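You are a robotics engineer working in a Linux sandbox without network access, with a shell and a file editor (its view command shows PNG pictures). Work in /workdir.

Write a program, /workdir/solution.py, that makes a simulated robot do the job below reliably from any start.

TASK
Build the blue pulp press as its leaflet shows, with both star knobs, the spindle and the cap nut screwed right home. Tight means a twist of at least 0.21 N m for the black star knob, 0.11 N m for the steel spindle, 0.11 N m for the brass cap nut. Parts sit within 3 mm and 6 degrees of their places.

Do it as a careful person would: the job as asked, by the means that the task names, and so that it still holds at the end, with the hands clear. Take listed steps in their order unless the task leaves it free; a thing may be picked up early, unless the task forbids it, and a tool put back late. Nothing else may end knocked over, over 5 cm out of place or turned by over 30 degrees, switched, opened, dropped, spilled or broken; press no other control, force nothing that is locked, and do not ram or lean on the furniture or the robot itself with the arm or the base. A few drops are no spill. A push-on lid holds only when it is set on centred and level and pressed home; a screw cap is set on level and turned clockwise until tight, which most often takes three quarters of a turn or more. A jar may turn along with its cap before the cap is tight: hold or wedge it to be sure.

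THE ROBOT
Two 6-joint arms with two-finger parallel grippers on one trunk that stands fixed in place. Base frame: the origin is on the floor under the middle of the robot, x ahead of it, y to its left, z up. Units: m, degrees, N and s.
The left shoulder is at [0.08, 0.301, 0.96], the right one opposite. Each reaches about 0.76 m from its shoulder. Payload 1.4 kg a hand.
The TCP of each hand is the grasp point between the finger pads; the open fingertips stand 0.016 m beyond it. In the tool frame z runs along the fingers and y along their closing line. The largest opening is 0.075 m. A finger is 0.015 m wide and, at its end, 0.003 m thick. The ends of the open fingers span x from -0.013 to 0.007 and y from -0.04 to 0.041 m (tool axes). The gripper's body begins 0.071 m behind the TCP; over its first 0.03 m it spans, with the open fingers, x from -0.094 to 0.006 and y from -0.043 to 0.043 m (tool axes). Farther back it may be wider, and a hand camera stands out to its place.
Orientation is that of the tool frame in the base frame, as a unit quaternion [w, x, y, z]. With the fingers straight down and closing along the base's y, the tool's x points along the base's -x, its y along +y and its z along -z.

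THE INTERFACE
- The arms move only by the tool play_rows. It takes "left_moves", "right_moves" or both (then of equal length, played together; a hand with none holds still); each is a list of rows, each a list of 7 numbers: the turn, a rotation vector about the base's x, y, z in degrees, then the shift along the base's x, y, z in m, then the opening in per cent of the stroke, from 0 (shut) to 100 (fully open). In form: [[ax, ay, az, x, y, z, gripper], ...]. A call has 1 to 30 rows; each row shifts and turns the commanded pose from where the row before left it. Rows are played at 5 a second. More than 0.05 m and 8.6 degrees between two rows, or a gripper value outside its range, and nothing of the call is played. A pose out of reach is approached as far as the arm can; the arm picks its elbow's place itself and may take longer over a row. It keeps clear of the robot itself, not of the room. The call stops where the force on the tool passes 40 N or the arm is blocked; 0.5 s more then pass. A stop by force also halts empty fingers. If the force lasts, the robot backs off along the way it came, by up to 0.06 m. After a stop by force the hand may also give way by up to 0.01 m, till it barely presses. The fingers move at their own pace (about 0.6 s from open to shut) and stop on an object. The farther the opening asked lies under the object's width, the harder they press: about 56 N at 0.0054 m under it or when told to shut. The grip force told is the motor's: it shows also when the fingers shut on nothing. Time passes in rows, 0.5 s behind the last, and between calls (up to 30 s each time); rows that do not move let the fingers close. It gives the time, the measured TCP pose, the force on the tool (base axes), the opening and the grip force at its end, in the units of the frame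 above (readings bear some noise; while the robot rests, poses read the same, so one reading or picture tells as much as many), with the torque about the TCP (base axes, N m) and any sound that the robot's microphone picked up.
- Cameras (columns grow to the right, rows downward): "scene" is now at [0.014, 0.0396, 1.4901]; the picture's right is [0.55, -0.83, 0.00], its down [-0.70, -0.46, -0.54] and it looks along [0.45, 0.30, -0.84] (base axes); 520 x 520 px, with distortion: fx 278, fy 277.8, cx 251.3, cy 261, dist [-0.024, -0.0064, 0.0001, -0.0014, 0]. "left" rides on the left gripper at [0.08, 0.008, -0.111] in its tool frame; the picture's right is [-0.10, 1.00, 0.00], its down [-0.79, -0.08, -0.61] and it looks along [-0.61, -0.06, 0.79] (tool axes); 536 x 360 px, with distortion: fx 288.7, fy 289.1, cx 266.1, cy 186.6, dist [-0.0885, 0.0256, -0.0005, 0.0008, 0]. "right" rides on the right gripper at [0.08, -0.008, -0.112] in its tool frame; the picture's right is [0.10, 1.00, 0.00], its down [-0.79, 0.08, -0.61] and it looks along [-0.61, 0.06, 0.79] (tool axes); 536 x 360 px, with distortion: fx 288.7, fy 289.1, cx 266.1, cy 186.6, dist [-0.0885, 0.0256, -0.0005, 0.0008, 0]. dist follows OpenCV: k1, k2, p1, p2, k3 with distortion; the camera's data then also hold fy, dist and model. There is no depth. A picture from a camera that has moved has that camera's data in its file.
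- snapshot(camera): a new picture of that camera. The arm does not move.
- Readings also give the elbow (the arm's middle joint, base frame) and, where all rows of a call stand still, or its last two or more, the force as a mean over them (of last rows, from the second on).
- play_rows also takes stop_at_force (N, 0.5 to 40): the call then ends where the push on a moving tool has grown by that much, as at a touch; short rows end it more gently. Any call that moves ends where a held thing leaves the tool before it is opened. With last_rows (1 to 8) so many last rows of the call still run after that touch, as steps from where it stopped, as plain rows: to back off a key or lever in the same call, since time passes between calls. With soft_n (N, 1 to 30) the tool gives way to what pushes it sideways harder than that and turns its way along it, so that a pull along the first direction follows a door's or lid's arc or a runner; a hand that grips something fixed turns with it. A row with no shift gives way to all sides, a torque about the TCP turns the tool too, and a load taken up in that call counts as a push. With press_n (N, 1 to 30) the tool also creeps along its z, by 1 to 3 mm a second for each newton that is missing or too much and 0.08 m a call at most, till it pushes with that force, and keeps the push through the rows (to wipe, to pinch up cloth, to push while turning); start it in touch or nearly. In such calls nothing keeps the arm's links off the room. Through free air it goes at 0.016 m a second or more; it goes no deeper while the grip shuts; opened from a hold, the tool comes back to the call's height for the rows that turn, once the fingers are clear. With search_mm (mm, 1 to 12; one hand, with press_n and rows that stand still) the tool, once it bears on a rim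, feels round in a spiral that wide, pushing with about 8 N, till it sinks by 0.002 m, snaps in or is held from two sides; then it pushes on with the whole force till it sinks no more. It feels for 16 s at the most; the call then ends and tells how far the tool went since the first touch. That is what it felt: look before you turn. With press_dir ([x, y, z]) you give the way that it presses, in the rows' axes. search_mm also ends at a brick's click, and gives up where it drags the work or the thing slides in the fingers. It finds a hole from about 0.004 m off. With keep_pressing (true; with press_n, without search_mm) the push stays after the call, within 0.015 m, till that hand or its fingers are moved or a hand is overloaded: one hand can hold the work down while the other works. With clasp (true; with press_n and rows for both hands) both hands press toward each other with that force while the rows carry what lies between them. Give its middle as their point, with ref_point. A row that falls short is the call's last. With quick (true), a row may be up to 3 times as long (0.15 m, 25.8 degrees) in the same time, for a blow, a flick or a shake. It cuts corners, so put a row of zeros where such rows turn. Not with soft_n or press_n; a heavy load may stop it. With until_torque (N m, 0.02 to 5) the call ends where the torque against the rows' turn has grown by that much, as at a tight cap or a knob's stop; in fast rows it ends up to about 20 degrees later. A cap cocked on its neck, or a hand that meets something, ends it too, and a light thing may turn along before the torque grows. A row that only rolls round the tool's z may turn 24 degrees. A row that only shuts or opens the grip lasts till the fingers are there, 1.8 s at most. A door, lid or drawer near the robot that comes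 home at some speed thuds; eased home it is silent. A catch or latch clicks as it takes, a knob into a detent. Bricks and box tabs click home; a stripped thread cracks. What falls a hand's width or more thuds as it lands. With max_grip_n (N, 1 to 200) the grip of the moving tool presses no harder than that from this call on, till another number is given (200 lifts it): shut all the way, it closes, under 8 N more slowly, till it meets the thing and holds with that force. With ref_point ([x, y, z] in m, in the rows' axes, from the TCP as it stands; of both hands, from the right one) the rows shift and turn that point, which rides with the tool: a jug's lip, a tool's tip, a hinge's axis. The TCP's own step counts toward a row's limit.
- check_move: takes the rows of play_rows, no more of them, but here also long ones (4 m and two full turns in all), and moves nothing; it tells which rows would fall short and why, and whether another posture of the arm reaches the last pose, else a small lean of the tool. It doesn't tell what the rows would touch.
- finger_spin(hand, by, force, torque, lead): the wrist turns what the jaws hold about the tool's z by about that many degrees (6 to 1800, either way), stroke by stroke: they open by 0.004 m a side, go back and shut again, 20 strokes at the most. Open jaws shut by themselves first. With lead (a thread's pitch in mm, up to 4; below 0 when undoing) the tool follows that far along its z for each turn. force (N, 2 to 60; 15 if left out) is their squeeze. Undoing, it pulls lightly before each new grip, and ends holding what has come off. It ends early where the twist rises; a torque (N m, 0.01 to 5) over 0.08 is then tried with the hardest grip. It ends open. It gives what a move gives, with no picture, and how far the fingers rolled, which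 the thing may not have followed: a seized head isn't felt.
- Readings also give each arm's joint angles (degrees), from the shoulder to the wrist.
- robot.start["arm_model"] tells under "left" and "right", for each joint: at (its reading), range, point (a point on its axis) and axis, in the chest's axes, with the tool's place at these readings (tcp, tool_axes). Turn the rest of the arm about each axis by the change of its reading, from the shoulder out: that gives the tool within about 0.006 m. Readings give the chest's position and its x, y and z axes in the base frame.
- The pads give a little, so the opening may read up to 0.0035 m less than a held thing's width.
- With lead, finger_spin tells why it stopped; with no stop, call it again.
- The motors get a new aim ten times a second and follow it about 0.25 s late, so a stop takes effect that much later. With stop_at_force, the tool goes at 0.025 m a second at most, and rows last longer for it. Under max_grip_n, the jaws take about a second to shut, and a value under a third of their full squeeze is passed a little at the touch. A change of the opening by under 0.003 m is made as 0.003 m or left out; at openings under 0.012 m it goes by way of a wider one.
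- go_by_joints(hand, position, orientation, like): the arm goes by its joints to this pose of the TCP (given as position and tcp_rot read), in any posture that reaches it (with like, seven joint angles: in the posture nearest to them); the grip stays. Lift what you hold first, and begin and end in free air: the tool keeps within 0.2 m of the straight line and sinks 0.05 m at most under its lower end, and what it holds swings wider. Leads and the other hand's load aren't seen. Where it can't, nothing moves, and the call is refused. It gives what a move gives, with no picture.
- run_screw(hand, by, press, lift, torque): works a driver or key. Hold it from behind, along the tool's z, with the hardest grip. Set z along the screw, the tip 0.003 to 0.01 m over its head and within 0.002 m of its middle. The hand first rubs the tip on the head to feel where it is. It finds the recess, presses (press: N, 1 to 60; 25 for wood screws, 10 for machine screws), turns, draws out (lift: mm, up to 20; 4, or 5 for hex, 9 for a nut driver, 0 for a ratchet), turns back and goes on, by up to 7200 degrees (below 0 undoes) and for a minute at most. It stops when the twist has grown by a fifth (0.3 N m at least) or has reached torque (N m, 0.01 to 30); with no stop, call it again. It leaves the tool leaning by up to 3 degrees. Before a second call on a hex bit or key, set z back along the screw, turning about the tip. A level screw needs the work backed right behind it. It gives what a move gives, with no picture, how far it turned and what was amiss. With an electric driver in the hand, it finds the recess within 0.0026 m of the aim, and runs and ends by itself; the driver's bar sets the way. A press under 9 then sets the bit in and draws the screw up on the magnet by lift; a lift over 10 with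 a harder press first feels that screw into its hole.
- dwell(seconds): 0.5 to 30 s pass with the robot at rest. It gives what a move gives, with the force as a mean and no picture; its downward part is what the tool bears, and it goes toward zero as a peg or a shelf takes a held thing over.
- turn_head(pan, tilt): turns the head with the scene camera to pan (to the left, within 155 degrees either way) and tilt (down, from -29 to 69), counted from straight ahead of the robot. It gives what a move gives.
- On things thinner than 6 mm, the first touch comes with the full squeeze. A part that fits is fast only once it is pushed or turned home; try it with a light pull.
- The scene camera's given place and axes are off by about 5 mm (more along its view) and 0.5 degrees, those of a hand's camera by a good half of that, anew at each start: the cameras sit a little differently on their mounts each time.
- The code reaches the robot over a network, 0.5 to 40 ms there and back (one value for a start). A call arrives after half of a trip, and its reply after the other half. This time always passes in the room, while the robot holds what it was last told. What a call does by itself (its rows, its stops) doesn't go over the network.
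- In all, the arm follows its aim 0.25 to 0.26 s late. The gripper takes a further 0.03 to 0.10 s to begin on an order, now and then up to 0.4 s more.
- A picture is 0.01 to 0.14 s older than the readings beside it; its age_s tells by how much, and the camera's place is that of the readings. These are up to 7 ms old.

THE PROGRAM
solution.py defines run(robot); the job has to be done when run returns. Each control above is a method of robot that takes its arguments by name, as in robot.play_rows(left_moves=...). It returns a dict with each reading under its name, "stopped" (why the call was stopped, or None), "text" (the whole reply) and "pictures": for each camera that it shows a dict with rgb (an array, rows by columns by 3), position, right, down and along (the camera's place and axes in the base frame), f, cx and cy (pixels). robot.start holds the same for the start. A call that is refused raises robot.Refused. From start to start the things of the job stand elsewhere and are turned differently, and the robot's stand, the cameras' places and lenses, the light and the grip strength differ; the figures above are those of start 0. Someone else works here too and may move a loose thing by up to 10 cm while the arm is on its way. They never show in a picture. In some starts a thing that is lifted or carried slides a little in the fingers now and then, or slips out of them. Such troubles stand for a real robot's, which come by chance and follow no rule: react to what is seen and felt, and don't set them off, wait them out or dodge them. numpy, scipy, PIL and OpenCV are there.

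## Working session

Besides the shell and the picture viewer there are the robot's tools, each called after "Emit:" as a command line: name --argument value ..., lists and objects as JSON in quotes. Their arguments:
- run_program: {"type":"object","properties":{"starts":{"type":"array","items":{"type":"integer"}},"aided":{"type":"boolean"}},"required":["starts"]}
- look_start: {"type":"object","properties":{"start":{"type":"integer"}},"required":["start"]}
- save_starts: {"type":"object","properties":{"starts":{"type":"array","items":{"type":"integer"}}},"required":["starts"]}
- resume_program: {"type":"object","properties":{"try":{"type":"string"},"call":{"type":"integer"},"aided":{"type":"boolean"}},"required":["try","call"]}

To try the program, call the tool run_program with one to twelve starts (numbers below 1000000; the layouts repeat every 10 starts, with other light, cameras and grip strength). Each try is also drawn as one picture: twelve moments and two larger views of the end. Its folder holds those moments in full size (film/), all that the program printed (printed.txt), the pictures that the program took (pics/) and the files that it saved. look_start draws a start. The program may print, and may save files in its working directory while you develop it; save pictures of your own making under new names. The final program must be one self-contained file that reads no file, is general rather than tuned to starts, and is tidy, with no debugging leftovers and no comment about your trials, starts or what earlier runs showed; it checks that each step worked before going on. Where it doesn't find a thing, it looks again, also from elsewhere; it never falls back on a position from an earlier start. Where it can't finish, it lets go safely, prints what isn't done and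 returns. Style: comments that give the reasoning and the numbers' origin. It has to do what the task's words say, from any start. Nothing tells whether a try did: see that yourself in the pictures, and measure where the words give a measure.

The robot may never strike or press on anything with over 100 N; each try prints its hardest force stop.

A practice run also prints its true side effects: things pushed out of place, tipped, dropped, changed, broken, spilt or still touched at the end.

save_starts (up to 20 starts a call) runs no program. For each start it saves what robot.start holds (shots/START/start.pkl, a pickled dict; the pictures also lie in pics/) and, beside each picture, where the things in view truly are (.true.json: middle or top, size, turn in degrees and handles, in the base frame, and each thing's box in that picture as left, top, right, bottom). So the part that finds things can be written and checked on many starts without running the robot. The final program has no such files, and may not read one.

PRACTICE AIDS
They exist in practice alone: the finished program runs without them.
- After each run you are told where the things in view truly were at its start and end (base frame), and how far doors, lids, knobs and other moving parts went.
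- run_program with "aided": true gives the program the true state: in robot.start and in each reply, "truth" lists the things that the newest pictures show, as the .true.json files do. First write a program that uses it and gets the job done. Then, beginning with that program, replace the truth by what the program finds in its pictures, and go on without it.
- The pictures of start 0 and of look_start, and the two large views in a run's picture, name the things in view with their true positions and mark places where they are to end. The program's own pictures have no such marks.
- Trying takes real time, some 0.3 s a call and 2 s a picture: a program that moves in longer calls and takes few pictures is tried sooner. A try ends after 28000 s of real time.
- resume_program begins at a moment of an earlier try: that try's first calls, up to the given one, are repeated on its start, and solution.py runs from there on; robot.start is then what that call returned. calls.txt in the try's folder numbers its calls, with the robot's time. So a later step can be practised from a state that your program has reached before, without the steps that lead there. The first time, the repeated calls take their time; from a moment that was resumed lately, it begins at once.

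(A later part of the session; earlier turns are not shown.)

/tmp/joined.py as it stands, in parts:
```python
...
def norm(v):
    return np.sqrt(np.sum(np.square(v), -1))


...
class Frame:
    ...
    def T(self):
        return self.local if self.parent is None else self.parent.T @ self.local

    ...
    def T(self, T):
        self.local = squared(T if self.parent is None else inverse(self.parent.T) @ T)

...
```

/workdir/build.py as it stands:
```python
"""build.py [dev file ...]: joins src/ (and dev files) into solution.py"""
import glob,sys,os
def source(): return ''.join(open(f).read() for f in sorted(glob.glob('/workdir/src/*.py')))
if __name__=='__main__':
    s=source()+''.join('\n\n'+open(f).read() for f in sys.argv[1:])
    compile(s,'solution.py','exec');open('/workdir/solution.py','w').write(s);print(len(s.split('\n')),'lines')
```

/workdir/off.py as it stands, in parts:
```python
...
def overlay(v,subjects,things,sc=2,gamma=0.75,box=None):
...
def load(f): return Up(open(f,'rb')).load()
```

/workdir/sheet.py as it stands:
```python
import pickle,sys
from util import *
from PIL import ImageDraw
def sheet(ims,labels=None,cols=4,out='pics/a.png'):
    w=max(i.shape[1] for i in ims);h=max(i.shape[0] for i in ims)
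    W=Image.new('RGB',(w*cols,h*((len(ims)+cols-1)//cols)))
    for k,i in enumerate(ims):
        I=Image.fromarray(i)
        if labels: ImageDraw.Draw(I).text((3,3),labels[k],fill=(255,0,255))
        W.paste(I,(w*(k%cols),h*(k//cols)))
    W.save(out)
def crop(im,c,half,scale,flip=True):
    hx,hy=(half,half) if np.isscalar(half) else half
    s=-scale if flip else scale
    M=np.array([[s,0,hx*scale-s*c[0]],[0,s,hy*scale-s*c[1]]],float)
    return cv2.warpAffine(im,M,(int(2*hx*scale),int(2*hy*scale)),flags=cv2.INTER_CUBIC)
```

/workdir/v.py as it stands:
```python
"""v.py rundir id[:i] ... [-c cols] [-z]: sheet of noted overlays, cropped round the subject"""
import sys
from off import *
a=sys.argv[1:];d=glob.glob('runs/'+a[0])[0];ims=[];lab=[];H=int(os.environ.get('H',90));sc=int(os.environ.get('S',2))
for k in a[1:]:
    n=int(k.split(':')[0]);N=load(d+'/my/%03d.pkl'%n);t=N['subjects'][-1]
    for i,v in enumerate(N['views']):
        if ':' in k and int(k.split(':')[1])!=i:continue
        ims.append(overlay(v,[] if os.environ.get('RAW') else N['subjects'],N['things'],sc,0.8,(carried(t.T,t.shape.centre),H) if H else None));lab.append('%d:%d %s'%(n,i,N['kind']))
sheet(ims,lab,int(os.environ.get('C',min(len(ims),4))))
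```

```bash
cd /workdir && tail -42 runs/020_start39/dev.txt | cut -c1-190; for s in 31 33 38 30; do echo; echo $s; grep -B14 "^== checkpoint knob" runs/020_start$s/dev.txt | grep "stroke\|high\|set knob\|!" | sed 's/play_rows stopped in row/row/; s/hand): the torque grew by the amount asked; the commanded pose is now the measured one .. None//'| cut -c1-150; done
```

```text
[831] stroke 17 False False 132.68 [ 0.5 -0.1 -2.7  0.1  1.3 -0.8] 0.0324 0.0017
[833] back [0.1 0.2 0.2 1.3 0.  0.3]
[835] stroke 18 False False 132.18 [ 0.5  0.1 -3.   0.5  0.7  0.2] 0.0324 0.0012
[837] back [-0.1  0.   0.1  1.   0.4  0. ]
[839] eye #108 0.70
[839] high [  0.    0.  -71.5   0.    0.1   0.8]
[841] stroke 19 False False 132.47 [ 0.5  0.1 -2.7 -0.1  0.9 -1.1] 0.0320 0.0008
[843] back [-0.3  0.   0.2  0.4 -0.9  0.4]
[846] stroke 20 True False 58.09 [-0.1  0.7 -2.3 -0.6  0.7 -0.3] 0.0322 0.0004
[848] back [ 0.2  0.1 -0.1 -0.2  0.7 -1. ]
[851] stroke 21 True False 58.25 [-0.1  0.5 -2.1  0.4  0.5 -0.2] 0.0322 0.0002
[853] back [-0.   0.1 -0.   1.   0.3  0.2]
[855] eye #109 0.68
[855] high [ 0.   0.  44.1 -0.1  0.3 -0.1]
[858] stroke 22 True False 58.32 [ 0.   0.4 -2.4  0.5  0.9  0.4] 0.0320 -0.0001
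[860] back [ 0.1 -0.  -0.1  0.2  0.4 -0.6]
   ! play_rows stopped in row 11 (left hand): the torque grew by the amount asked; the commanded pose is now the measured one [] None [([0.11, -0.02, -0.02], [-0.7, 0.9, 0.2])]
[863] stroke 23 True True 45.46 [  1.2   0.7 -14.8   1.1   2.4  -0.6] 0.0315 -0.0001
[865] back [-0.2  0.3  2.2 -2.1  2.4 -1.2]
[867] eye #110 0.71
[867] high [  0.    0.  -55.9  -0.1   0.2  -0.2]
[869] sight #111 0.82 0.80
[869] set knob [-0.27 -0.2  -0.96] 2.00 -55.59 0.80
   truth [([0.534, 0.258, 0.91], -28.0, 0), ([0.428, 0.364, 0.911], 110.0, 0)]
[869] strokes knob 0.49 0 40 105.00 135.00
[871] eye #112 0.58
[873] eye #113 0.60
   trim [[-0.1,-0.7,1.5 -3.2,-0.5,-4.9 -1.1,-0.6,-4.4 -0.6,-0.7,-3.7 -0.9,0.7,-4.0 -0.5,0.5,-2.8]] rot [-1.6 -2.7 -3.2]
   trim [[-0.1,1.4,-1.7 -0.5,1.5,-1.6 -0.5,0.4,-1.6 -0.2,0.2,-0.9]] rot [ 0.  -0.5  0. ]
   stress 1.0 turned -4.5 M [-0.31, -0.01, -0.69] F [-6.8, 5.0, 0.1] lag [0.2 0.2 0.2 0.2 1.  2.6] w 0.032
   stress 2.5 turned -4.7 M [-0.01, 0.38, -0.13] F [7.4, -1.0, 2.3] lag [-0.1 -0.1  0.5 -0.6  0.1  0.4] w 0.0317
   stress 4.0 turned -3.6 M [0.18, 0.17, 0.28] F [6.5, -3.4, 1.9] lag [-0.1  0.3 -0.3  0.2 -0.2 -0.1] w 0.032
   stress 5.5 turned -2.5 M [0.13, 0.06, 0.23] F [6.4, -4.4, 1.1] lag [-0.1  0.2 -0.1 -0.2 -0.2 -0.7] w 0.0317
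   stress 7.0 turned -1.2 M [0.1, 0.18, 0.3] F [6.4, -3.2, 2.1] lag [-0.2  0.2 -0.  -0.3 -0.2 -0.9] w 0.0317
   stress 8.5 turned -0.0 M [0.16, 0.19, 0.44] F [5.8, -5.2, 1.6] lag [-0.2  0.3 -0.2 -0.3 -0.3 -1.4] w 0.0315
   stress 10.0 turned 1.0 M [0.13, 0.03, 0.51] F [4.9, -3.8, 1.0] lag [-0.2 -0.   0.3 -0.8 -0.4 -1.9] w 0.0315
   stress 11.5 turned 2.3 M [0.13, 0.07, 0.61] F [4.8, -4.9, 1.5] lag [-0.2  0.2 -0.  -0.6 -0.4 -2.2] w 0.0315
   stress 13.0 turned 3.4 M [0.06, 0.03, 0.6] F [5.1, -3.9, 2.2] lag [-0.2  0.2 -0.  -0.7 -0.4 -2.7] w 0.0315
   stress 14.5 turned 4.6 M [0.09, 0.0, 0.7] F [4.6, -4.5, 1.5] lag [-0.2  0.   0.4 -1.1 -0.6 -3. ] w 0.0315
   stress 16.0 turned 6.1 M [0.08, 0.04, 0.75] F [4.9, -4.3, 0.8] lag [-0.3  0.   0.4 -1.1 -0.6 -3.1] w 0.0315
[899] eye #114 0.72
   truth [([0.534, 0.258, 0.91], -28.0, 0), ([0.428, 0.364, 0.911], 110.0, 0)] [([0.46, 0.29, 0.828], -45.0, 0)]

31
[1105] high [ 0.   0.  29.7  0.2  0.3  0.5]
[1108] stroke 22 True False 58.82 [-0.2  0.2 -1.6 -0.2 -0.4 -0.9] 0.0317 0.0005
[1113] stroke 23 True False 58.77 [-0.6  0.2 -1.2 -0.2 -0.5 -0.6] 0.0315 0.0003
   ! row 4 (right  [([0.29, -0.34, -0.08], [-0.8, -1.0, -1.0])]
[1117] stroke 24 True True -0.44 [  0.    0.1 -60.6  -5.3   3.4   0.2] 0.0317 0.0001
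[1121] high [  0.    0.  -79.5   0.1   0.3   0.2]
[1123] set knob [ 0.45  0.8  -0.36] 1.32 -80.63 0.62
[1345] high [  0.    0.  153.3   0.2  -0.1   0.1]
[1348] stroke 28 True False 55.37 [-0.1  1.1 -5.1 -2.1 -1.4 -1.1] 0.0317 0.0001
   ! row 10 (right  [([0.13, 0.06, 0.12], [0.2, 0.1, -1.1])]
[1353] stroke 29 True True 38.30 [  0.7   1.6 -22.1  -2.1  -0.1  -0.9] 0.0322 0.0000
[1357] high [ 0.   0.  75.3  0.3  0.1 -0.1]
[1359] set knob [ 0.61  0.   -0.69] 2.59 76.15 0.81

33
[720] high [  0.    0.  132.5   0.3   0.    0.3]
[723] stroke 34 True False 57.17 [ 1.2  1.4 -3.   1.6 -0.7 -0.5] 0.0319 0.0003
   ! row 11 (left  [([0.06, -0.01, 0.06], [0.9, -0.7, -0.6])]
[728] stroke 35 True True 44.90 [  1.6   2.1 -15.4   0.5   2.2  -0.9] 0.0321 0.0001
[732] high [ 0.   0.  29.7  0.2  0.1  0.1]
[734] set knob [-0.02  0.18  0.57] 1.12 29.50 0.78
[990] high [  0.    0.  -44.   -0.3  -1.2   0.8]
[992] stroke 16 False False 132.25 [ 0.8  0.5 -3.4  1.8 -1.2  1.6] 0.0319 0.0008
[997] stroke 17 True False 58.65 [ 0.3 -0.4 -1.9  1.6  0.7 -0.6] 0.0321 0.0003
   ! row 13 (right  [([0.09, 0.06, 0.08], [-0.5, -0.4, 0.8])]
[1002] stroke 18 True True 48.43 [  0.7   0.2 -11.9   0.7   2.3  -1.4] 0.0315 0.0001
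[1006] high [ 0.   0.  75.2  0.2 -1.2  0. ]
[1008] set knob [ 0.01 -0.35 -0.23] 1.27 77.59 0.60

38
[802] high [  -0.    -0.  -112.     0.4    1.6    0.8]
[804] stroke 25 False False 101.87 [-0.7  3.3 -2.8  0.2  2.8 -1.1] 0.0323 0.0008
   ! row 11 (right  [([0.21, -0.05, 0.08], [2.0, 1.1, -1.3])]
[809] stroke 26 True True 46.27 [ -0.9   1.9 -13.7   0.4   4.   -0.9] 0.0317 0.0005
[813] high [  0.    0.  114.4   0.3   1.7   0.4]
[815] set knob [-0.15 -0.14  0.38] 0.58 114.73 0.71
[1046] stroke 27 True False 59.34 [-0.9  0.8 -0.6  2.3 -0.1 -1. ] 0.0319 0.0000
[1050] high [ 0.   0.  74.5  0.  -1.3 -0.2]
   ! row 4 (right  [([-0.2, -0.24, -0.06], [-3.0, 0.1, 2.1])]
[1052] stroke 28 True True 0.33 [ -0.3  -0.5 -59.7  -4.9   4.9  -0.7] 0.0321 -0.0002
[1056] high [ 0.   0.  78.  -0.2 -1.2 -0.1]
[1058] set knob [-0.03 -0.45 -0.16] 0.87 79.16 0.72

30
   ! row 6 (left  [([-0.14, -0.2, -0.02], [0.8, 0.5, 0.7])]
[1735] stroke 31 True True 1.36 [  0.1  -0.5 -61.4  -0.    0.3  -1.4] 0.0323 0.0016
[1739] high [  0.    0.  145.   -1.3  -1.3   1.6]
   ! row 16 (left  [([0.24, 0.0, -0.1], [-0.4, 0.0, 0.7])]
[1741] stroke 32 True True 30.66 [ -0.1  -0.2 -29.5   0.4  -2.    1.5] 0.0323 0.0016
[1745] high [  0.    0.  138.1  -1.2  -1.3   1.4]
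[1747] set knob [-0.3  -0.37  1.19] 0.80 142.18 0.71
[1956] high [  0.    0.  119.2   1.    0.6  -0.4]
[1958] stroke 28 True False 59.36 [-0.2 -0.3 -1.3  0.1  0.8 -1.8] 0.0320 -0.0004
   ! row 10 (left  [([0.23, 0.07, -0.03], [0.1, -0.8, 0.6])]
[1962] stroke 29 True True 17.38 [ -0.1  -0.3 -42.8  -0.1   2.3  -0.4] 0.0320 -0.0004
[1966] high [ 0.   0.  43.7  1.   0.7 -0.8]
[1968] set knob [ 0.45 -0.35  0.2 ] 1.58 43.95 0.70
```

```bash
cd /workdir && for s in 31 36; do echo $s; tac runs/020_start$s/dev.txt | sed '/checkpoint knob/q' | tac | grep -v "trim\|spot\|staging" | cut -c1-150 | head -48; done; head -12 runs/020_start36/dev.txt | cut -c1-100
```

```text
31
== checkpoint knob 1359 t 2449.9 wall 5350 cpu 208 MB 390
[1359] plan spindle 0.24 1 -85 195.00 180.00 False
[1364] eye #166 0.58
[1366] eye #167 0.49
[1375] grip [-0.2  0.2  0.9  0.2  0.1  2.1] 0.0281
[1377] hold #168 0.51 inhand [ 1.6 -0.1  8.1] -82.60
[1386] plan spindle 0.60 0 65 15.00 22.50 True
[1390] eye #169 0.55
[1392] eye #170 0.47
[1404] grip [ 0.1  1.9 -1.9 -0.6 -1.   0.5] 0.0285
[1406] hold #171 0.50 inhand [ 0.5 -0.1  8.4] 66.70
[1412] sight #172 0.76 0.48 inhand [ 1.3 -0.   6.9] 65.10
[1420] sight #173 0.72 0.52 inhand [2.2 0.1 5.7] 66.10
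[1420] miss [ 0.7 -0.2 -0.2  0.2 -2.5  1.4] 0.75
[1425] sight #174 0.75 0.53 inhand [1.8 0.  6.1] 66.10
[1425] miss [ 1.1  0.3 -0.2 -1.1  0.5 -1.4] 0.82
[1431] sight #175 0.74 0.54 inhand [ 1.6 -0.1  6.4] 66.30
[1431] miss [ 0.9  0.3 -0.3 -0.3 -0.   1.1] 0.68
[1432] depth 0.0153 [  0.3  -0.5  -8.9  -0.7   0.1 -21.7]
[1434] seat [  0.1  -0.9  -8.7   0.2   0.3 -15. ]
[1439] sight #176 0.74 0.17
[1439] set spindle [-0.83 -0.4   0.82] 2.23 8.55 0.17
[1439] mishap the spindle is not seen in its place
[1451] spindle #177 14.25
[1458] spindle #178 18.73
[1463] spindle #179 13.05
[1470] spindle #180 17.58
[1470] again #181 True
[1470] plan spindle 0.87 1 185 157.50 157.50 False
[1472] eye #182 0.18
[1472] mishap the spindle is not where it was
[1478] spindle #183 13.78
[1483] spindle #184 49.15
[1483] again #185 True
[1483] plan spindle 0.50 1 65 0.0000 165.00 True
[1487] eye #186 0.31
[1489] eye #187 0.27
[1489] mishap the spindle is not where it was
[1496] spindle #188 20.21
[1500] spindle #189 13.32
[1504] spindle #190 7.96
[1512] spindle #191 49.49
[1512] again #192 True
[1512] plan spindle 0.69 1 110 0.0000 0.0000 False
[1514] eye #193 0.17
[1514] mishap the spindle is not where it was
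[1522] spindle #194 45.48
[1522] again #195 True
36
== checkpoint knob 1655 t 2675.5 wall 6435 cpu 216 MB 388
[1655] plan spindle 0.79 1 180 225.00 202.50 False
[1658] eye #223 0.41
[1660] eye #224 0.52
[1675] grip [ 0.9 -2.2  0.  10.6  1.9  9.8] 0.0154
[1677] hold #225 0.43 inhand [12.  -2.4 21.9] 81.00
[1688] plan spindle 0.58 0 60 22.50 22.50 True
[1691] eye #226 0.42
[1693] eye #227 0.47
[1702] grip [-1.3 -1.6 -1.4 -0.1 -0.4 -0.1] 0.0283
[1704] hold #228 0.43 inhand [0.1 0.6 9. ] 53.60
[1710] sight #229 0.72 0.39 inhand [0.1 0.2 8.7] 53.80
[1717] sight #230 0.74 0.38 inhand [ 0.8 -0.2  7.8] 53.30
[1717] miss [ 0.6 -0.  -0.8  0.1  0.  -1.7] 0.87
[1718] depth 0.0036 [  0.7  -0.8   1.1   0.6   0.1 -33.4]
[1725] seat [  0.7  -1.6   0.5   0.2   1.9 -24.4]
[1730] sight #231 0.68 0.15
[1730] set spindle [ 1.85 -2.64 -0.32] 1.81 -0.31 0.15
[1730] mishap the spindle is not seen in its place
[1740] spindle #232 13.39
[1747] spindle #233 10.51
[1754] spindle #234 4.40
[1760] spindle #235 25.01
[1765] spindle #236 12.96
[1765] again #237 True
[1765] plan spindle 0.80 0 180 210.00 195.00 False
[1768] eye #238 0.20
[1768] mishap the spindle is not where it was
[1778] spindle #239 22.72
[1783] spindle #240 20.88
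[1788] spindle #241 18.34
[1793] spindle #242 23.09
[1793] again #243 True
[1793] mishap no hand gets at the spindle
[1793] mishap no hand gets at the spindle
[1793] mishap no hand gets at the spindle
[1793] mishap no hand gets at the spindle
[1793] mishap no hand gets at the spindle
[1793] mishap no hand gets at the spindle
[1793] mishap no hand gets at the spindle
[1793] mishap no hand gets at the spindle
[1793] mishap no hand gets at the spindle
Traceback (most recent call last):
  File "solution.py", line 2328, in run
    s.build()
    ~~~~~~~^^
  File "solution.py", line 2119, in build
    self.mount(thing, Frame(place, hosts[part.host]))
start 36 /workdir/runs/020_start36
[39] spot yoke 0.68 0.29 0.14 0.0579
[39] spot holder 0.92 0.35 0.44 0.17
[39] spot ram 0.85 0.24 0.0811 0.22
[39] spot wheel 0.75 0.16 0.19 0.18
[39] spot knob 0.74 0.69 0.17 0.25
[39] spot knob 0.69 0.17 0.10 0.19
[39] spot nut 0.71 0.67 0.28 0.39
[39] spot dish 0.68 0.19 0.23 0.13
[39] spot basket 0.68 0.0797 0.12 0.14
[39] spot disc 0.94 0.21 0.20 0.30
[39] spot cup 0.84 0.15 0.11 0.12
```

```bash
cd /workdir && RAW=1 H=55 S=3 C=4 python3 v.py 020_start31 167 168 171 175 176 187 && cp pics/a.png pics/b.png && RAW=1 H=55 S=3 C=4 python3 v.py 020_start36 224 225 227 228 230 231
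```

```text
(no output)
```

View /workdir/pics/b.png

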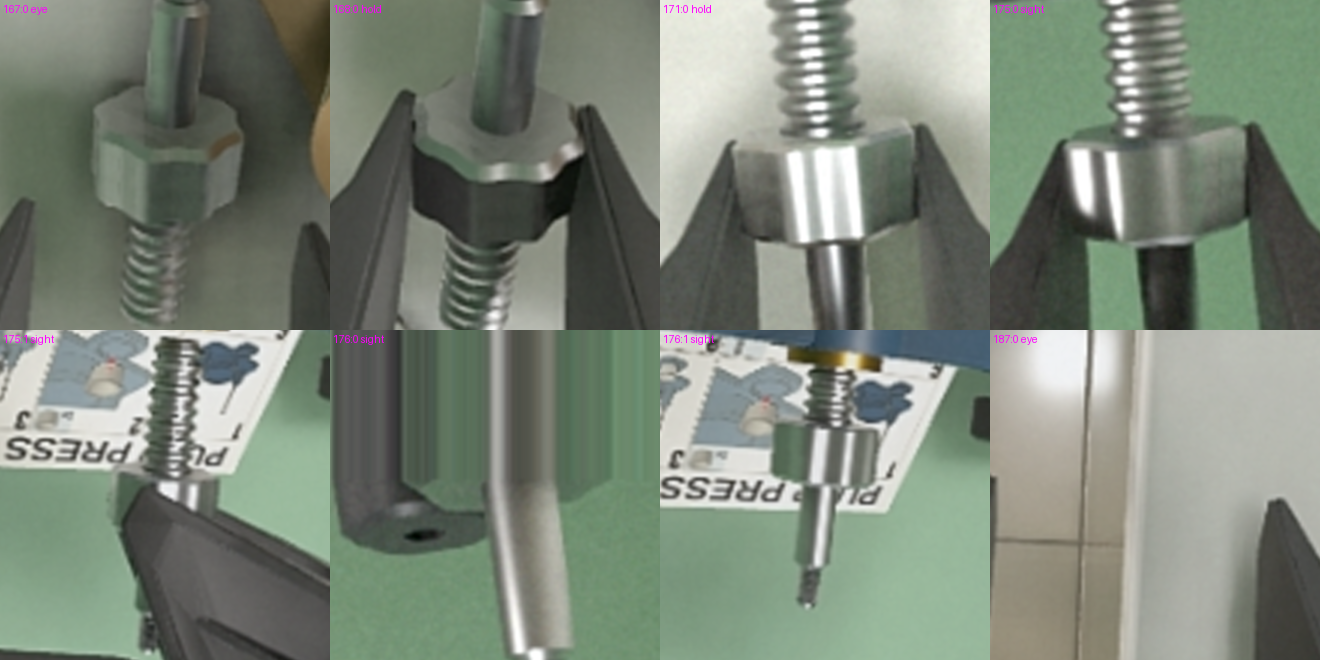

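View /workdir/pics/a.png

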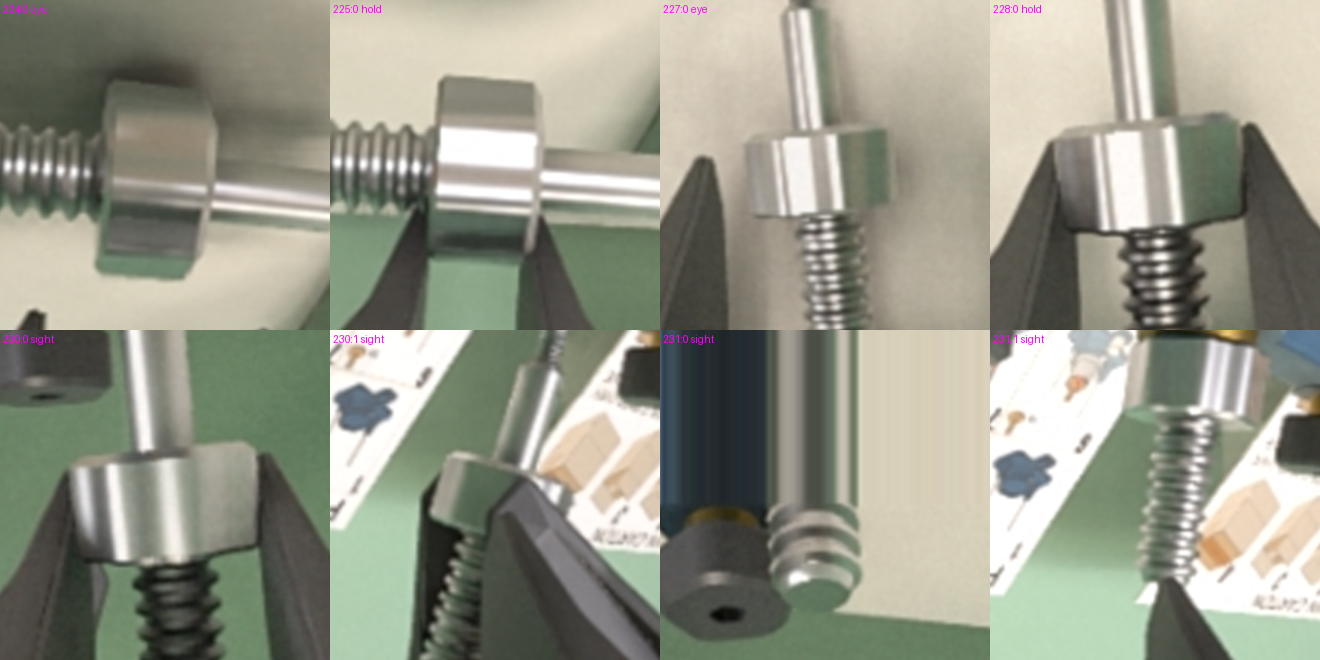

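```bash
cd /workdir && for s in 31 34 38; do echo $s; sed -n '/checkpoint cup/,/checkpoint dish/p' runs/020_start$s/dev.txt | grep -v "trim\|spot\|staging\|eye\|sight" | cut -c1-110 ; done
```

```text
31
== checkpoint cup 108 t 293.3 wall 534 cpu 89 MB 390
[108] plan dish 0.90 1 20 90.00 90.00 True
[125] grip [-0.1  0.3  0.5 -0.3 -0.   0.9] 0.0048
[127] hold #15 0.81 inhand [-0.7 -0.2  8.1] 19.70
[138] miss [ 0.   0.3  0.  -0.7 -0.7 -3.3] 0.76
[139] depth 0.0031 [ 0.4 -0.5  0.   0.8  0.1 -5.4]
[151] miss [ 0.2 -1.7  0.3  0.2  0.3  0.4] 0.36
[152] depth 0.0031 [ 0.4 -1.9  0.4  1.8  0.4 -5.4]
[159] miss [ 0.2 -0.9 -0.1  1.  -0.5  2.1] 0.56
[160] depth 0.0025 [ 0.3 -0.9 -0.1  1.8 -1.2 -6. ]
[164] miss [ 0.2 -1.4  0.1  0.4 -0.2 -0. ] 0.69
[165] depth 0.0020 [ 0.3 -1.6  0.1  1.2 -1.2 -6.5]
[170] miss [-0.  -0.4 -0.1  0.4 -0.5  2.5] 0.80
[171] depth 0.0012 [-0.1 -0.2 -0.1  1.  -0.4 -7.3]
[179] miss [ 0.   0.4 -0.4  0.2 -0.8 -0.5] 0.93
[180] depth 0.0031 [ 0.2  0.1 -0.4  1.6 -0.8 -5.4]
[187] miss [-0.8 -2.5  0.5  1.8  0.9  2.9] 0.81
[202] miss [-0.8 -1.9  0.2  0.2  0.5 -0.9] 1.01
[203] depth 0.0031 [-0.6 -2.3  0.3  2.5  1.1 -5.4]
[204] mishap the dish won't go in
[207] hold #25 0.75 inhand [-1.4 -0.2  8.6] 24.90
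[207] plan dish 0.76 1 20 90.00 90.00 False
[218] plan dish 0.81 1 20 97.50 97.50 True
[229] grip [-0.2  0.1 -0.  -0.2 -0.5 -0.4] 0.0053
[231] hold #28 0.78 inhand [-0.7 -0.2  7.5] 19.70
[242] miss [-0.2 -0.  -0.3  0.1 -1.1 -0.6] 0.95
[243] depth 0.0066 [ 0.3 -0.7 -0.3  1.  -0.2 -1.9]
[246] seat [ 0.3 -0.9  0.   0.4 -0.4  0.1]
[251] set dish [-0.22  0.27 -0.04] 0.18 -0.44 0.83
   truth [([0.495, -0.12, 0.803], -88.0, 0)]
== checkpoint dish 251 t 520.8 wall 878 cpu 113 MB 390
34
== checkpoint cup 111 t 299.6 wall 553 cpu 93 MB 449
[111] plan dish 0.88 0 25 52.50 52.50 True
[126] grip [ 0.   0.1  0.4 -0.7 -0.2  1.1] 0.0050
[128] hold #13 0.71 inhand [-0.1  0.2  9.5] 24.70
[141] miss [-0.  -0.4  0.2  0.1 -0.9  1.4] 0.89
[142] depth 0.0024 [-0.1 -0.6  0.2  0.3 -1.2 -6.1]
[146] miss [-0.1 -0.4  3.7  0.1  0.3  0.8] 0.50
[156] miss [ 0.6 -1.   1.6  2.7 -0.9  2.8] 0.97
[164] miss [ 0.7 -1.   1.1  2.1 -2.1  2.8] 0.94
[165] depth 0.0011 [ 1.  -0.7  1.1  0.9 -2.6 -7.4]
[173] miss [ 0.9 -0.9  0.6  0.5 -0.4  1. ] 0.78
[174] depth 0.0025 [ 0.9 -0.9  0.6  1.9  0.  -6. ]
[184] miss [ 0.7 -1.7  0.4 -0.4 -0.8  0.3] 0.74
[185] depth 0.0003 [ 0.6 -1.8  0.4 -0.5 -1.6 -8.2]
[189] miss [ 0.7 -1.7  0.4 -0.6 -0.1  1.1] 0.85
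[190] depth 0.0012 [ 0.7 -1.7  0.4 -0.7 -1.3 -7.3]
[197] miss [ 0.8 -1.6  0.5  0.  -0.3  0.3] 0.84
[198] depth 0.0017 [ 0.9 -1.4  0.5 -1.1 -1.  -6.8]
[207] miss [ 1.  -0.5  0.1  1.2 -0.2  0.5] 0.78
[208] depth 0.0020 [ 1.  -0.5  0.1  1.4  0.9 -6.5]
[209] mishap the dish won't go in
[212] hold #24 0.73 inhand [ 0.  -0.   9.4] 27.20
[212] plan dish 0.80 0 25 52.50 52.50 False
[221] plan dish 0.78 0 25 52.50 52.50 True
[234] grip [ 0.2  0.2  0.6 -0.9  0.  -0.4] 0.0050
[236] hold #27 0.76 inhand [-0.1  0.2  8.4] 24.90
[258] miss [-0.4 -1.2 -0.1  1.2 -2.   1.7] 1.59
[267] miss [ 0.  -0.7 -0.1 -1.7  0.3 -1.6] 1.00
[272] miss [-0.1 -1.  -0.1 -0.5 -0.2  0.5] 0.82
[273] depth 0.0034 [-0.3 -1.2 -0.2  0.4 -1.  -5.1]
[284] miss [-1.  -1.9  0.2  0.1 -1.4 -0.4] 0.98
[293] miss [-0.8 -1.5  0.5 -0.5  1.3 -0.3] 0.77
[297] miss [-0.9 -1.6  0.4 -0.3  0.9  0.2] 0.89
[298] depth 0.0033 [-1.  -1.8  0.4  1.7  0.7 -5.2]
[309] miss [-0.5 -1.2  0.6  1.   0.9 -0.6] 0.75
[310] depth 0.0054 [-0.9 -1.8  0.6  1.  -0.4 -3.1]
[314] seat [-1.  -1.9  0.6  1.3 -0.8 -1.3]
[319] set dish [-0.9  -0.11 -0.07] 0.44 -1.14 0.68
   truth [([0.495, -0.019, 0.803], -93.0, 0)]
== checkpoint dish 319 t 585.5 wall 987 cpu 120 MB 449
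38
== checkpoint cup 103 t 271.8 wall 475 cpu 75 MB 391
[103] plan dish 0.73 1 25 45.00 45.00 True
[121] grip [-0.6  0.3  0.3 -1.9 -0.7 -1.1] 0.0052
[123] hold #14 0.85 inhand [ 0.4 -0.2  6.7] 24.70
[139] miss [ 0.2 -0.2  0.   0.3  0.7 -1. ] 0.39
[140] depth 0.0021 [ 0.4 -0.6  0.   1.9  1.4 -6.4]
[149] miss [-0.5 -0.5 -0.6  0.6  0.2  2.6] 0.73
[150] depth 0.0027 [-0.5 -0.5 -0.6  0.5  1.4 -5.8]
[155] miss [-0.4  0.3  0.3  0.2  0.8 -0.4] 0.82
[156] depth 0.0033 [-0.3 -0.1  0.3  0.2  1.  -5.2]
[164] miss [-0.2 -0.1  0.1  0.9  0.3  1.1] 0.37
[165] depth 0.0014 [-0.2  0.   0.1  1.8  0.6 -7.1]
[181] miss [-0.5  0.7  0.3 -0.5  0.5 -2.3] 0.97
[182] depth 0.0016 [-0.4  0.4  0.3  1.4  0.8 -6.9]
[186] miss [-0.4  0.6  0.4 -0.5 -0.3 -1.6] 0.96
[187] depth 0.0015 [-0.2  0.1  0.4  2.8  1.7 -7. ]
[194] miss [-0.5  0.6  0.8  0.2  0.5 -2.7] 0.93
[195] depth 0.0008 [-0.4  0.4  0.8  2.   2.3 -7.7]
[196] mishap the dish won't go in
[199] hold #23 0.79 inhand [ 2.7 -0.2 10. ] 21.50
[199] plan dish 0.78 1 25 45.00 45.00 False
[208] plan dish 0.80 1 25 112.50 112.50 True
[220] grip [-0.1 -0.3  1.1 -0.  -0.2  1.5] 0.0052
[222] hold #26 0.75 inhand [-0.2 -0.2  8.3] 24.80
[237] miss [ 0.1 -0.1  2.2  0.5  1.4 -0.1] 0.81
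[244] miss [ 0.8  0.4  0.9  0.2 -0.  -0.6] 0.56
[245] depth 0.0029 [ 1.   0.1  0.9  0.9  0.2 -5.6]
[249] miss [ 0.9  0.4  0.1  0.4  0.8 -1.4] 0.83
[250] depth 0.0039 [ 1.  -0.1  0.1  1.3  0.4 -4.6]
[253] seat [ 0.  -0.6  0.   1.   0.6  0.9]
[258] set dish [-0.5  -0.4  -0.02] 0.21 -0.20 0.76
   truth [([0.545, -0.12, 0.803], -92.0, 0)]
== checkpoint dish 258 t 515.3 wall 837 cpu 97 MB 391
```

```bash
cd /workdir && for s in 31 36 39; do echo $s; sed -n '/checkpoint ram/,/checkpoint yoke/p' runs/020_start$s/dev.txt | grep -v "trim\|spot\|staging\|eye\|sight\|truth" | sed 's/^\[\([0-9]*\)\]/\1/; s/  */ /g' | awk '/miss/{m=$0;next} /depth/{print m" | "$0;next} {print}' | cut -c1-130 ; done
```

```text
31
== checkpoint ram 425 t 774.6 wall 1241 cpu 130 MB 390
425 plan pillar 0.83 1 45 135.00 97.50 True
442 grip [-0. 0.3 -0.1 -0.2 -0.3 1.4] 0.0191
444 hold #56 0.87 inhand [-1.5 -0.1 11.5] 47.30
465 miss [ 1.1 0.5 -1.7 -0.7 -0. -0.8] 0.58 | 466 depth 0.0002 [ 0.9 0.7 35.6 -0.7 -0. -113.8]
477 miss [-0.7 0. 0.8 -0.3 0.1 -0.4] 0.81 | 478 depth 0.0012 [ -0.6 -0.3 38.2 0.7 -0.1 -112.8]
491 miss [ 0.5 0.1 -0.9 -0.5 -0.3 -0.6] 0.46 | 492 depth 0.0017 [ 0.6 0.2 36.4 -0.2 0.5 -112.3]
497 miss [ 0. 0.1 -0.3 -0.3 0. -0.5] 0.35 | 498 depth 0.0012 [ 0.2 -0. 37.1 -0.1 0.6 -112.8]
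508 miss [ 0. -0. -0.2 0.5 0.2 -0.3] 0.62 | 509 depth 0.0016 [ 0.2 -0.2 37.2 0. 0.9 -112.4]
518 miss [-0.3 -0.1 0.2 -0.4 -0. -1.8] 0.90 | 519 depth 0.0005 [ 0. -0.4 37.6 -0.1 0.8 -113.5]
526 miss [-0.7 -0.7 0.7 0.4 0.6 -0.1] 0.77 | 527 depth 0.0007 [ -0.4 -0.9 38. 0.2 -0.2 -113.3]
528 mishap the pillar won't go in
532 hold #68 0.85 inhand [-2.7 -0.1 11.1] 50.10
532 plan pillar 0.72 1 45 135.00 0.0000 False
540 plan pillar 0.90 0 40 30.00 52.50 True
550 grip [ 0. 0.2 0. -1.2 0.6 1.2] 0.0191
552 hold #71 0.96 inhand [-2.4 0. 11.7] 46.10
569 miss [-0.2 -0. 0. -0.1 0.1 0.5] 0.41 | 570 depth 0.0023 [ -0.3 -0. -22.3 -0.1 0.1 -111.7]
582 miss [-0. 0.3 0.8 -0.8 0.6 -2. ] 0.61 | 583 depth 0.0009 [ -0.2 0.1 -21.5 -1.5 -0.2 -113.1]
590 miss [-0.4 -0.2 0.3 0.6 0.2 1.1] 0.84 | 591 depth 0.0019 [ -0.6 -0.2 -22. 1.3 0.5 -112.1]
598 miss [-0.6 0.1 0.9 0.3 -0.1 1.6] 0.71 | 599 depth 0.0013 [ -0.5 0.3 -21.4 -0.8 -0.1 -112.7]
621 miss [-0. 0.4 0.3 -0. -0.3 -0.6] 0.56 | 622 depth 0.0022 [ -0.1 0.3 -22. 0.2 -1.3 -111.8]
635 miss [-0.2 -0.3 0.1 0.2 -0.7 1.2] 0.78 | 636 depth 0.0021 [ -0.3 -0.3 -22.2 -0. -0.4 -111.9]
641 miss [ 0.3 0.4 0.1 -0.3 0.4 -2.5] 0.62 | 642 depth 0.0026 [ -0. 0. -22.3 -0.4 -0.6 -111.4]
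643 mishap the pillar won't go in
646 hold #82 0.89 inhand [-2.7 -0.1 12. ] 46.80
646 plan pillar 0.74 0 40 30.00 0.0000 False
654 plan pillar 0.86 1 35 15.00 112.50 True
664 grip [ 0.2 0. -0.5 0.6 -1. 1. ] 0.0191
666 hold #85 0.89 inhand [ 1.3 -0.2 8.3] 34.90
678 miss [ 0.2 0.1 -1.2 -0.6 -0.1 -0.5] 0.41 | 679 depth 0.0075 [ -0.1 -1. -99.2 0.3 0.5 -106.5]
683 seat [ 0. -0.4 -97.9 0.1 -0. -0.7]
688 set pillar [-0.34 2.01 -0.49] 1.06 97.92 0.67
== checkpoint pillar 688 t 1164.7 wall 1989 cpu 153 MB 390
688 plan pillar 0.95 1 45 75.00 75.00 True
705 grip [-0. -0.1 -0.3 0. 0.2 2.1] 0.0189
707 hold #91 0.90 inhand [-1.4 -0.1 11.8] 49.00
731 miss [ 0.7 1.1 -0.5 -0.8 -0.5 -0.5] 0.58 | 732 depth -0.0000 [ 0.7 1.1 -0.9 -1.1 -0.6 -114. ]
747 miss [ 0.6 0. -0.8 -0.4 0.5 -0.2] 0.89 | 748 depth 0.0009 [ 0.7 -0. -1.1 -0.5 1.5 -113.1]
754 miss [-0.5 0.3 0.6 0.2 0.2 0.5] 0.73 | 755 depth 0.0006 [ -0.5 0.3 0.3 0.8 0.3 -113.4]
764 miss [ 0. 0.1 -0.1 -0.8 -0.1 -1.3] 0.99 | 765 depth 0.0001 [ 0.1 -0.1 -0.4 -1. -0.9 -113.9]
777 miss [-0.9 0.3 1. -0.4 -0.3 -0.9] 0.45 | 778 depth 0.0003 [ -0.9 0.2 0.7 -0.7 -1.2 -113.7]
785 miss [-0.2 0. 0.5 0.1 0.5 0.7] 0.49 | 786 depth 0.0003 [ -0.2 0.1 0.2 -1. 0.7 -113.7]
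799 miss [-0.1 0.3 -0.1 0. 0.2 -3. ] 1.00 | 800 depth -0.0001 [ 0.1 -0. -0.4 0.3 -0.4 -114.1]
801 mishap the pillar won't go in
805 hold #103 0.83 inhand [ 0.9 -0.2 8.3] 45.50
805 plan pillar 0.77 1 45 75.00 0.0000 False
813 plan pillar 0.86 1 20 52.50 105.00 True
824 grip [ 0.1 -0. -1. 0.4 -0.4 1.1] 0.0191
826 hold #106 0.86 inhand [-0.3 -0. 10.2] 20.60
836 miss [-0.2 -0. 0. -0.1 -0.5 -0.7] 0.62 | 837 depth 0.0088 [ -0.5 -1.1 -53.5 0.5 -0.3 -105.2]
840 seat [ 0.1 -0.4 -53.5 0.7 0.4 -0.4]
845 set pillar [-0.02 -0.42 -1.1 ] 0.46 53.47 0.85
== checkpoint pillar 845 t 1395.4 wall 2441 cpu 166 MB 390
845 plan yoke 0.88 1 30 165.00 165.00 True
859 grip [ 0.2 0.9 -0.7 -0.2 0.2 -0.2] 0.0347
861 hold #112 0.77 inhand [ 0.2 -0.1 7.4] 30.10
882 miss [ 0.4 -0.8 0. -0.1 -0. 1.5] 0.53 | 883 depth 0.0077 [ 0.6 -1.5 0. 0.6 0.2 -26.3]
886 seat [ 0.2 -0.5 -0. 0.9 0.3 0.6]
891 set yoke [-0.63 0.12 -0.2 ] 0.94 -0.22 0.76
== checkpoint yoke 891 t 1466.9 wall 2565 cpu 171 MB 390
36
== checkpoint ram 254 t 508.8 wall 850 cpu 102 MB 388
254 plan pillar 0.85 0 45 30.00 45.00 True
271 grip [ 0.4 -0.3 -0.3 0.2 -0. 1.4] 0.0188
273 hold #40 0.82 inhand [-0.5 0. 9.2] 47.90
285 miss [ 1.4 2. 0.3 -0. -0. -1.4] 0.94 | 286 depth 0.0058 [ 1.5 0.9 -15.1 0.7 -0. -108.2]
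293 seat [ -0.3 -0.5 -14.9 3.2 -0.2 -1.2]
298 set pillar [-0.29 -0.25 -0.13] 0.40 14.88 0.78
== checkpoint pillar 298 t 577.5 wall 974 cpu 106 MB 388
298 plan pillar 1.00 0 30 0.0000 60.00 True
314 grip [ 0.4 0.3 0.1 -0.6 1. -2. ] 0.0190
316 hold #46 0.74 inhand [-1.7 0.2 6.3] 29.90
326 miss [-0.1 0.2 0.2 -0.2 0.1 1.3] 0.50 | 327 depth 0.0019 [ 0.1 0.3 -59.8 -0.6 0.3 -112.1]
336 miss [-0.1 -0.2 0.1 0.4 -0.1 -1.3] 0.74 | 337 depth 0.0013 [ -0.4 -0.3 -59.8 1.2 -0.9 -112.7]
347 miss [ 0.2 -0.4 -0.4 0.2 -0.1 0.2] 0.51 | 348 depth 0.0013 [ -0.2 -0.5 -60.4 0.1 0.3 -112.7]
354 miss [-0.1 -0. 0.2 -0.5 0.6 -0.7] 0.43 | 355 depth 0.0009 [ -0.2 -0.1 -59.8 -0.3 -0.4 -113.1]
360 miss [ 0.1 0.4 0.2 0. -0.1 -2.1] 0.88 | 361 depth 0.0009 [ 0.1 0.2 -59.8 -0.5 -0.2 -113.1]
369 miss [-0.3 -0.2 0.2 -0.1 -0. 2.8] 0.71 | 370 depth 0.0012 [ -0.1 0.1 -59.7 -0.3 -0.7 -112.8]
376 miss [ 0.7 0.4 -0.7 -0.5 -0.1 -2.5] 0.57 | 377 depth 0.0012 [ 0.5 -0.2 -60.7 0.7 0.1 -112.8]
378 mishap the pillar won't go in
381 hold #55 0.85 inhand [-0.3 0.3 4. ] 28.50
381 plan pillar 0.79 0 30 0.0000 262.50 False
389 plan pillar 0.92 0 30 0.0000 60.00 True
403 grip [ 0.3 0.2 -0. 0.2 -0.2 -1.5] 0.0190
405 hold #58 0.71 inhand [-3.9 -0. 9.2] 32.70
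423 miss [ 0.6 1.1 0. -0.6 0. -1.3] 0.96 | 424 depth 0.0002 [ 1. 0.6 -60. -0.6 -0. -113.8]
432 miss [ 0.9 0.8 -0.7 -0.3 -0.7 2.2] 0.45 | 433 depth 0.0010 [ 1.4 0.3 -60.7 0. 0. -113. ]
439 miss [ 1.1 0.7 -1. -0.5 -0.3 1.1] 0.96 | 440 depth 0.0000 [ 1.5 0.1 -61.1 -0.1 0.5 -114. ]
447 miss [ 0.6 -0. -0.9 0.7 0. -0.6] 0.51 | 448 depth 0.0004 [ 0.4 -0.5 -61. 0.3 0.1 -113.6]
456 miss [ 0.4 -0.2 -1.1 0. -0. 1.3] 0.60 | 457 depth 0.0022 [ 0.2 -0.4 -61.1 0.5 0.3 -111.8]
473 miss [ 0.7 0.1 -1.3 -0.3 0.2 -1.3] 0.75 | 474 depth 0.0023 [ 0.3 -0.4 -61.4 -0.1 0.7 -111.7]
480 miss [-0. -0.3 -0. 0.2 -0.5 2.8] 0.88 | 481 depth 0.0023 [ -0.1 -0.2 -60. 1.1 -0.5 -111.7]
482 mishap the pillar won't go in
485 hold #69 0.86 inhand [0.1 0.3 3.3] 28.60
485 plan pillar 0.79 0 30 0.0000 0.0000 False
494 plan pillar 0.87 1 50 75.00 120.00 True
508 grip [ 0.3 -0.3 0.2 0.7 0.9 1. ] 0.0190
510 hold #72 0.92 inhand [ 0.5 -0.2 9.2] 52.60
523 miss [ 0.2 -0.1 0. 0.6 0.7 -1.3] 0.83 | 524 depth 0.0008 [ 0.2 -0.4 -44.8 0.6 0.7 -113.2]
537 miss [ 0.2 0.4 -0.6 0.7 0.2 -0.5] 0.90 | 538 depth 0.0049 [ 0.5 -0.2 -45.4 0.6 1.3 -109.1]
541 seat [ 0.2 0.3 -44.6 -0.3 0.3 -2.8]
546 set pillar [-0.22 0.23 1. ] 0.48 44.60 0.69
== checkpoint pillar 546 t 942.6 wall 1620 cpu 129 MB 388
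546 plan yoke 0.92 0 30 7.50 7.50 True
558 grip [ 0.4 0.1 -0.4 -0.8 0. -0.3] 0.0353
560 hold #80 0.75 inhand [-0.2 0.2 7.2] 29.40
596 miss [-0.1 -0.2 0. 1.3 -0.7 0.6] 0.68 | 597 depth 0.0091 [ -0.2 -0.8 0. 0.9 -0.6 -24.9]
600 seat [ 0. 0.1 0. 0.8 -0.7 -0.6]
605 set yoke [0.15 0.33 0.2 ] 0.70 -0.36 0.76
== checkpoint yoke 605 t 1022.3 wall 1753 cpu 135 MB 388
39
== checkpoint ram 233 t 473.3 wall 816 cpu 86 MB 390
233 plan pillar 1.00 0 25 0.0000 30.00 True
242 grip [-0.1 -0. -0.1 -0.3 -0.1 1.6] 0.0191
244 hold #36 0.87 inhand [0.5 0.2 8.5] 25.10
264 miss [ 0.9 -0.1 -1.8 -0. -0.2 0.3] 0.75 | 265 depth 0.0074 [ 0.8 -1.6 -31.9 0.9 0. -106.6]
269 seat [ 0.1 -0.2 -30.3 1.1 0.1 -0.4]
274 set pillar [ 0.11 0.92 -0.44] 0.55 30.34 0.78
== checkpoint pillar 274 t 540.0 wall 937 cpu 93 MB 390
274 plan pillar 1.00 0 30 0.0000 45.00 True
286 grip [ 0.1 0.2 0.1 -1.7 1.4 1. ] 0.0191
288 hold #44 0.82 inhand [-2.5 -0. 11.8] 31.00
308 miss [-0.1 0.4 -0. -0.7 0.1 -1.7] 0.67 | 309 depth 0.0003 [ -0. 0.2 -44.9 -0.8 0.1 -113.7]
317 miss [-0.4 0.3 0.6 0.6 0. -0.1] 0.71 | 318 depth 0.0004 [ -0.3 0.4 -44.3 0.5 -0.7 -113.6]
330 miss [-0.7 0.1 1.7 0.2 -0.2 0. ] 0.53 | 331 depth 0.0004 [ -0.6 0.3 -43.2 0.6 -0.8 -113.6]
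339 miss [-0.1 0. 0.6 0.6 -0.2 0.7] 0.72 | 340 depth 0.0010 [ -0.1 -0. -44.2 0.6 0.5 -113. ]
347 miss [-0.1 0.4 0.6 0.2 -0.1 -2.8] 0.95 | 348 depth 0.0003 [ -0.1 0.1 -44.3 -0.2 0.6 -113.7]
355 miss [-0.1 0.2 0.5 0.5 0.3 -1.8] 0.73 | 356 depth 0.0005 [ -0.1 -0. -44.4 0.2 0.6 -113.5]
361 miss [ 0.1 -0.2 0. 0.2 0.6 1. ] 0.99 | 362 depth 0.0013 [ 0.1 -0.1 -44.9 -0.1 1.4 -112.7]
363 mishap the pillar won't go in
366 hold #55 0.83 inhand [-1.7 0.1 10.5] 30.40
366 plan pillar 0.77 0 30 0.0000 0.0000 False
374 plan pillar 0.96 0 40 0.0000 45.00 True
382 grip [-0. 0.1 0. -1. 0.1 1.1] 0.0191
384 hold #58 0.82 inhand [0.6 0.1 8.3] 39.60
396 miss [ 0.1 -0.1 0.1 -0.4 0.1 -2.2] 0.56 | 397 depth 0.0004 [ -0.1 -0.4 -44.9 -0.3 0.1 -113.6]
402 miss [-0. -0.2 0.1 -0.2 0.6 -0.2] 0.39 | 403 depth 0.0009 [ -0.1 -0.2 -44.9 0.4 1.3 -113.1]
409 miss [ 0.1 0.1 0.1 0.3 -0. 0.5] 0.45 | 410 depth 0.0003 [ 0.2 0.1 -44.9 -0.3 0.8 -113.7]
415 miss [ 0.1 -0.3 -0. -0.6 0.5 1.8] 0.76 | 416 depth 0.0046 [ -0. -0.2 -45. -2.6 -0.1 -109.4]
423 seat [ 0.7 1.5 -45.2 -4.3 0.4 0.1]
428 set pillar [ 0.45 -0.19 -0.26] 0.37 45.22 0.78
== checkpoint pillar 428 t 769.0 wall 1433 cpu 106 MB 390
428 plan yoke 1.00 0 25 7.50 7.50 True
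444 grip [ 0.1 0.3 -0.1 -1.2 0.1 -1. ] 0.0352
446 hold #67 0.80 inhand [-0.9 0.2 7.2] 24.60
460 miss [-0. -0.3 -0. -0. 0. 0.1] 0.97 | 461 depth 0.0073 [ 0.1 -1.3 -0. 0.9 0.1 -26.7]
464 seat [ 0. -0.3 -0. 0.5 0.2 -0. ]
469 set yoke [-0.13 -0.02 -0.11] 0.54 -0.24 0.76
== checkpoint yoke 469 t 835.0 wall 1539 cpu 111 MB 390
```

```bash
cd /workdir && grep -n "sight" runs/020_start39/dev.txt | sed -n '/#45/,/#62/p' | cut -c1-100; cat > v2.py <<'EOF'
"""v2.py run id... : crops round the lower end of the held part, raw and overlay"""
import sys
from off import *
a=sys.argv[1:];d=glob.glob('runs/'+a[0])[0];ims=[];lab=[];H=int(os.environ.get('H',32));sc=int(os.environ.get('S',5))
for k in a[1:]:
    n=int(k);N=load(d+'/my/%03d.pkl'%n);t=N['subjects'][-1]
    for i,v in enumerate(N['views']):
        for S in ([],N['subjects']):
            ims.append(overlay(v,S,N['things'],sc,0.8,(t.T[:3,3],H)));lab.append('%d:%d %.0f'%(n,i,norm(v.eye-t.T[:3,3])*1e3))
sheet(ims,lab,4)
EOF
python3 v2.py 020_start39 47 50 62
```

```text
141:[294] sight #45 0.71 0.73 inhand [-1.4  0.1 10.3] 29.90
143:[300] sight #46 0.69 0.77 inhand [-1.4  0.1 10.2] 30.00
146:[308] sight #47 0.72 0.78 inhand [-1.3  0.2 10. ] 29.80
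150:[317] sight #48 0.70 0.74 inhand [-1.2  0.2  9.9] 29.80
154:[325] sight #49 0.69 0.76 inhand [-1.2  0.2  9.9] 29.90
157:[330] sight #50 0.71 0.74 inhand [-1.2  0.1  9.9] 29.80
161:[339] sight #51 0.71 0.76 inhand [-1.2  0.2  9.8] 29.80
165:[347] sight #52 0.72 0.78 inhand [-1.2  0.2  9.8] 29.80
169:[355] sight #53 0.71 0.77 inhand [-1.1  0.2  9.7] 29.80
173:[361] sight #54 0.73 0.76 inhand [-1.2  0.2  9.8] 29.90
188:[390] sight #59 0.69 0.74 inhand [0.4 0.2 8.6] 40.00
190:[396] sight #60 0.69 0.73 inhand [0.3 0.1 8.6] 40.00
194:[402] sight #61 0.70 0.72 inhand [0.4 0.1 8.6] 40.10
198:[409] sight #62 0.69 0.74 inhand [0.4 0.2 8.6] 40.10
```

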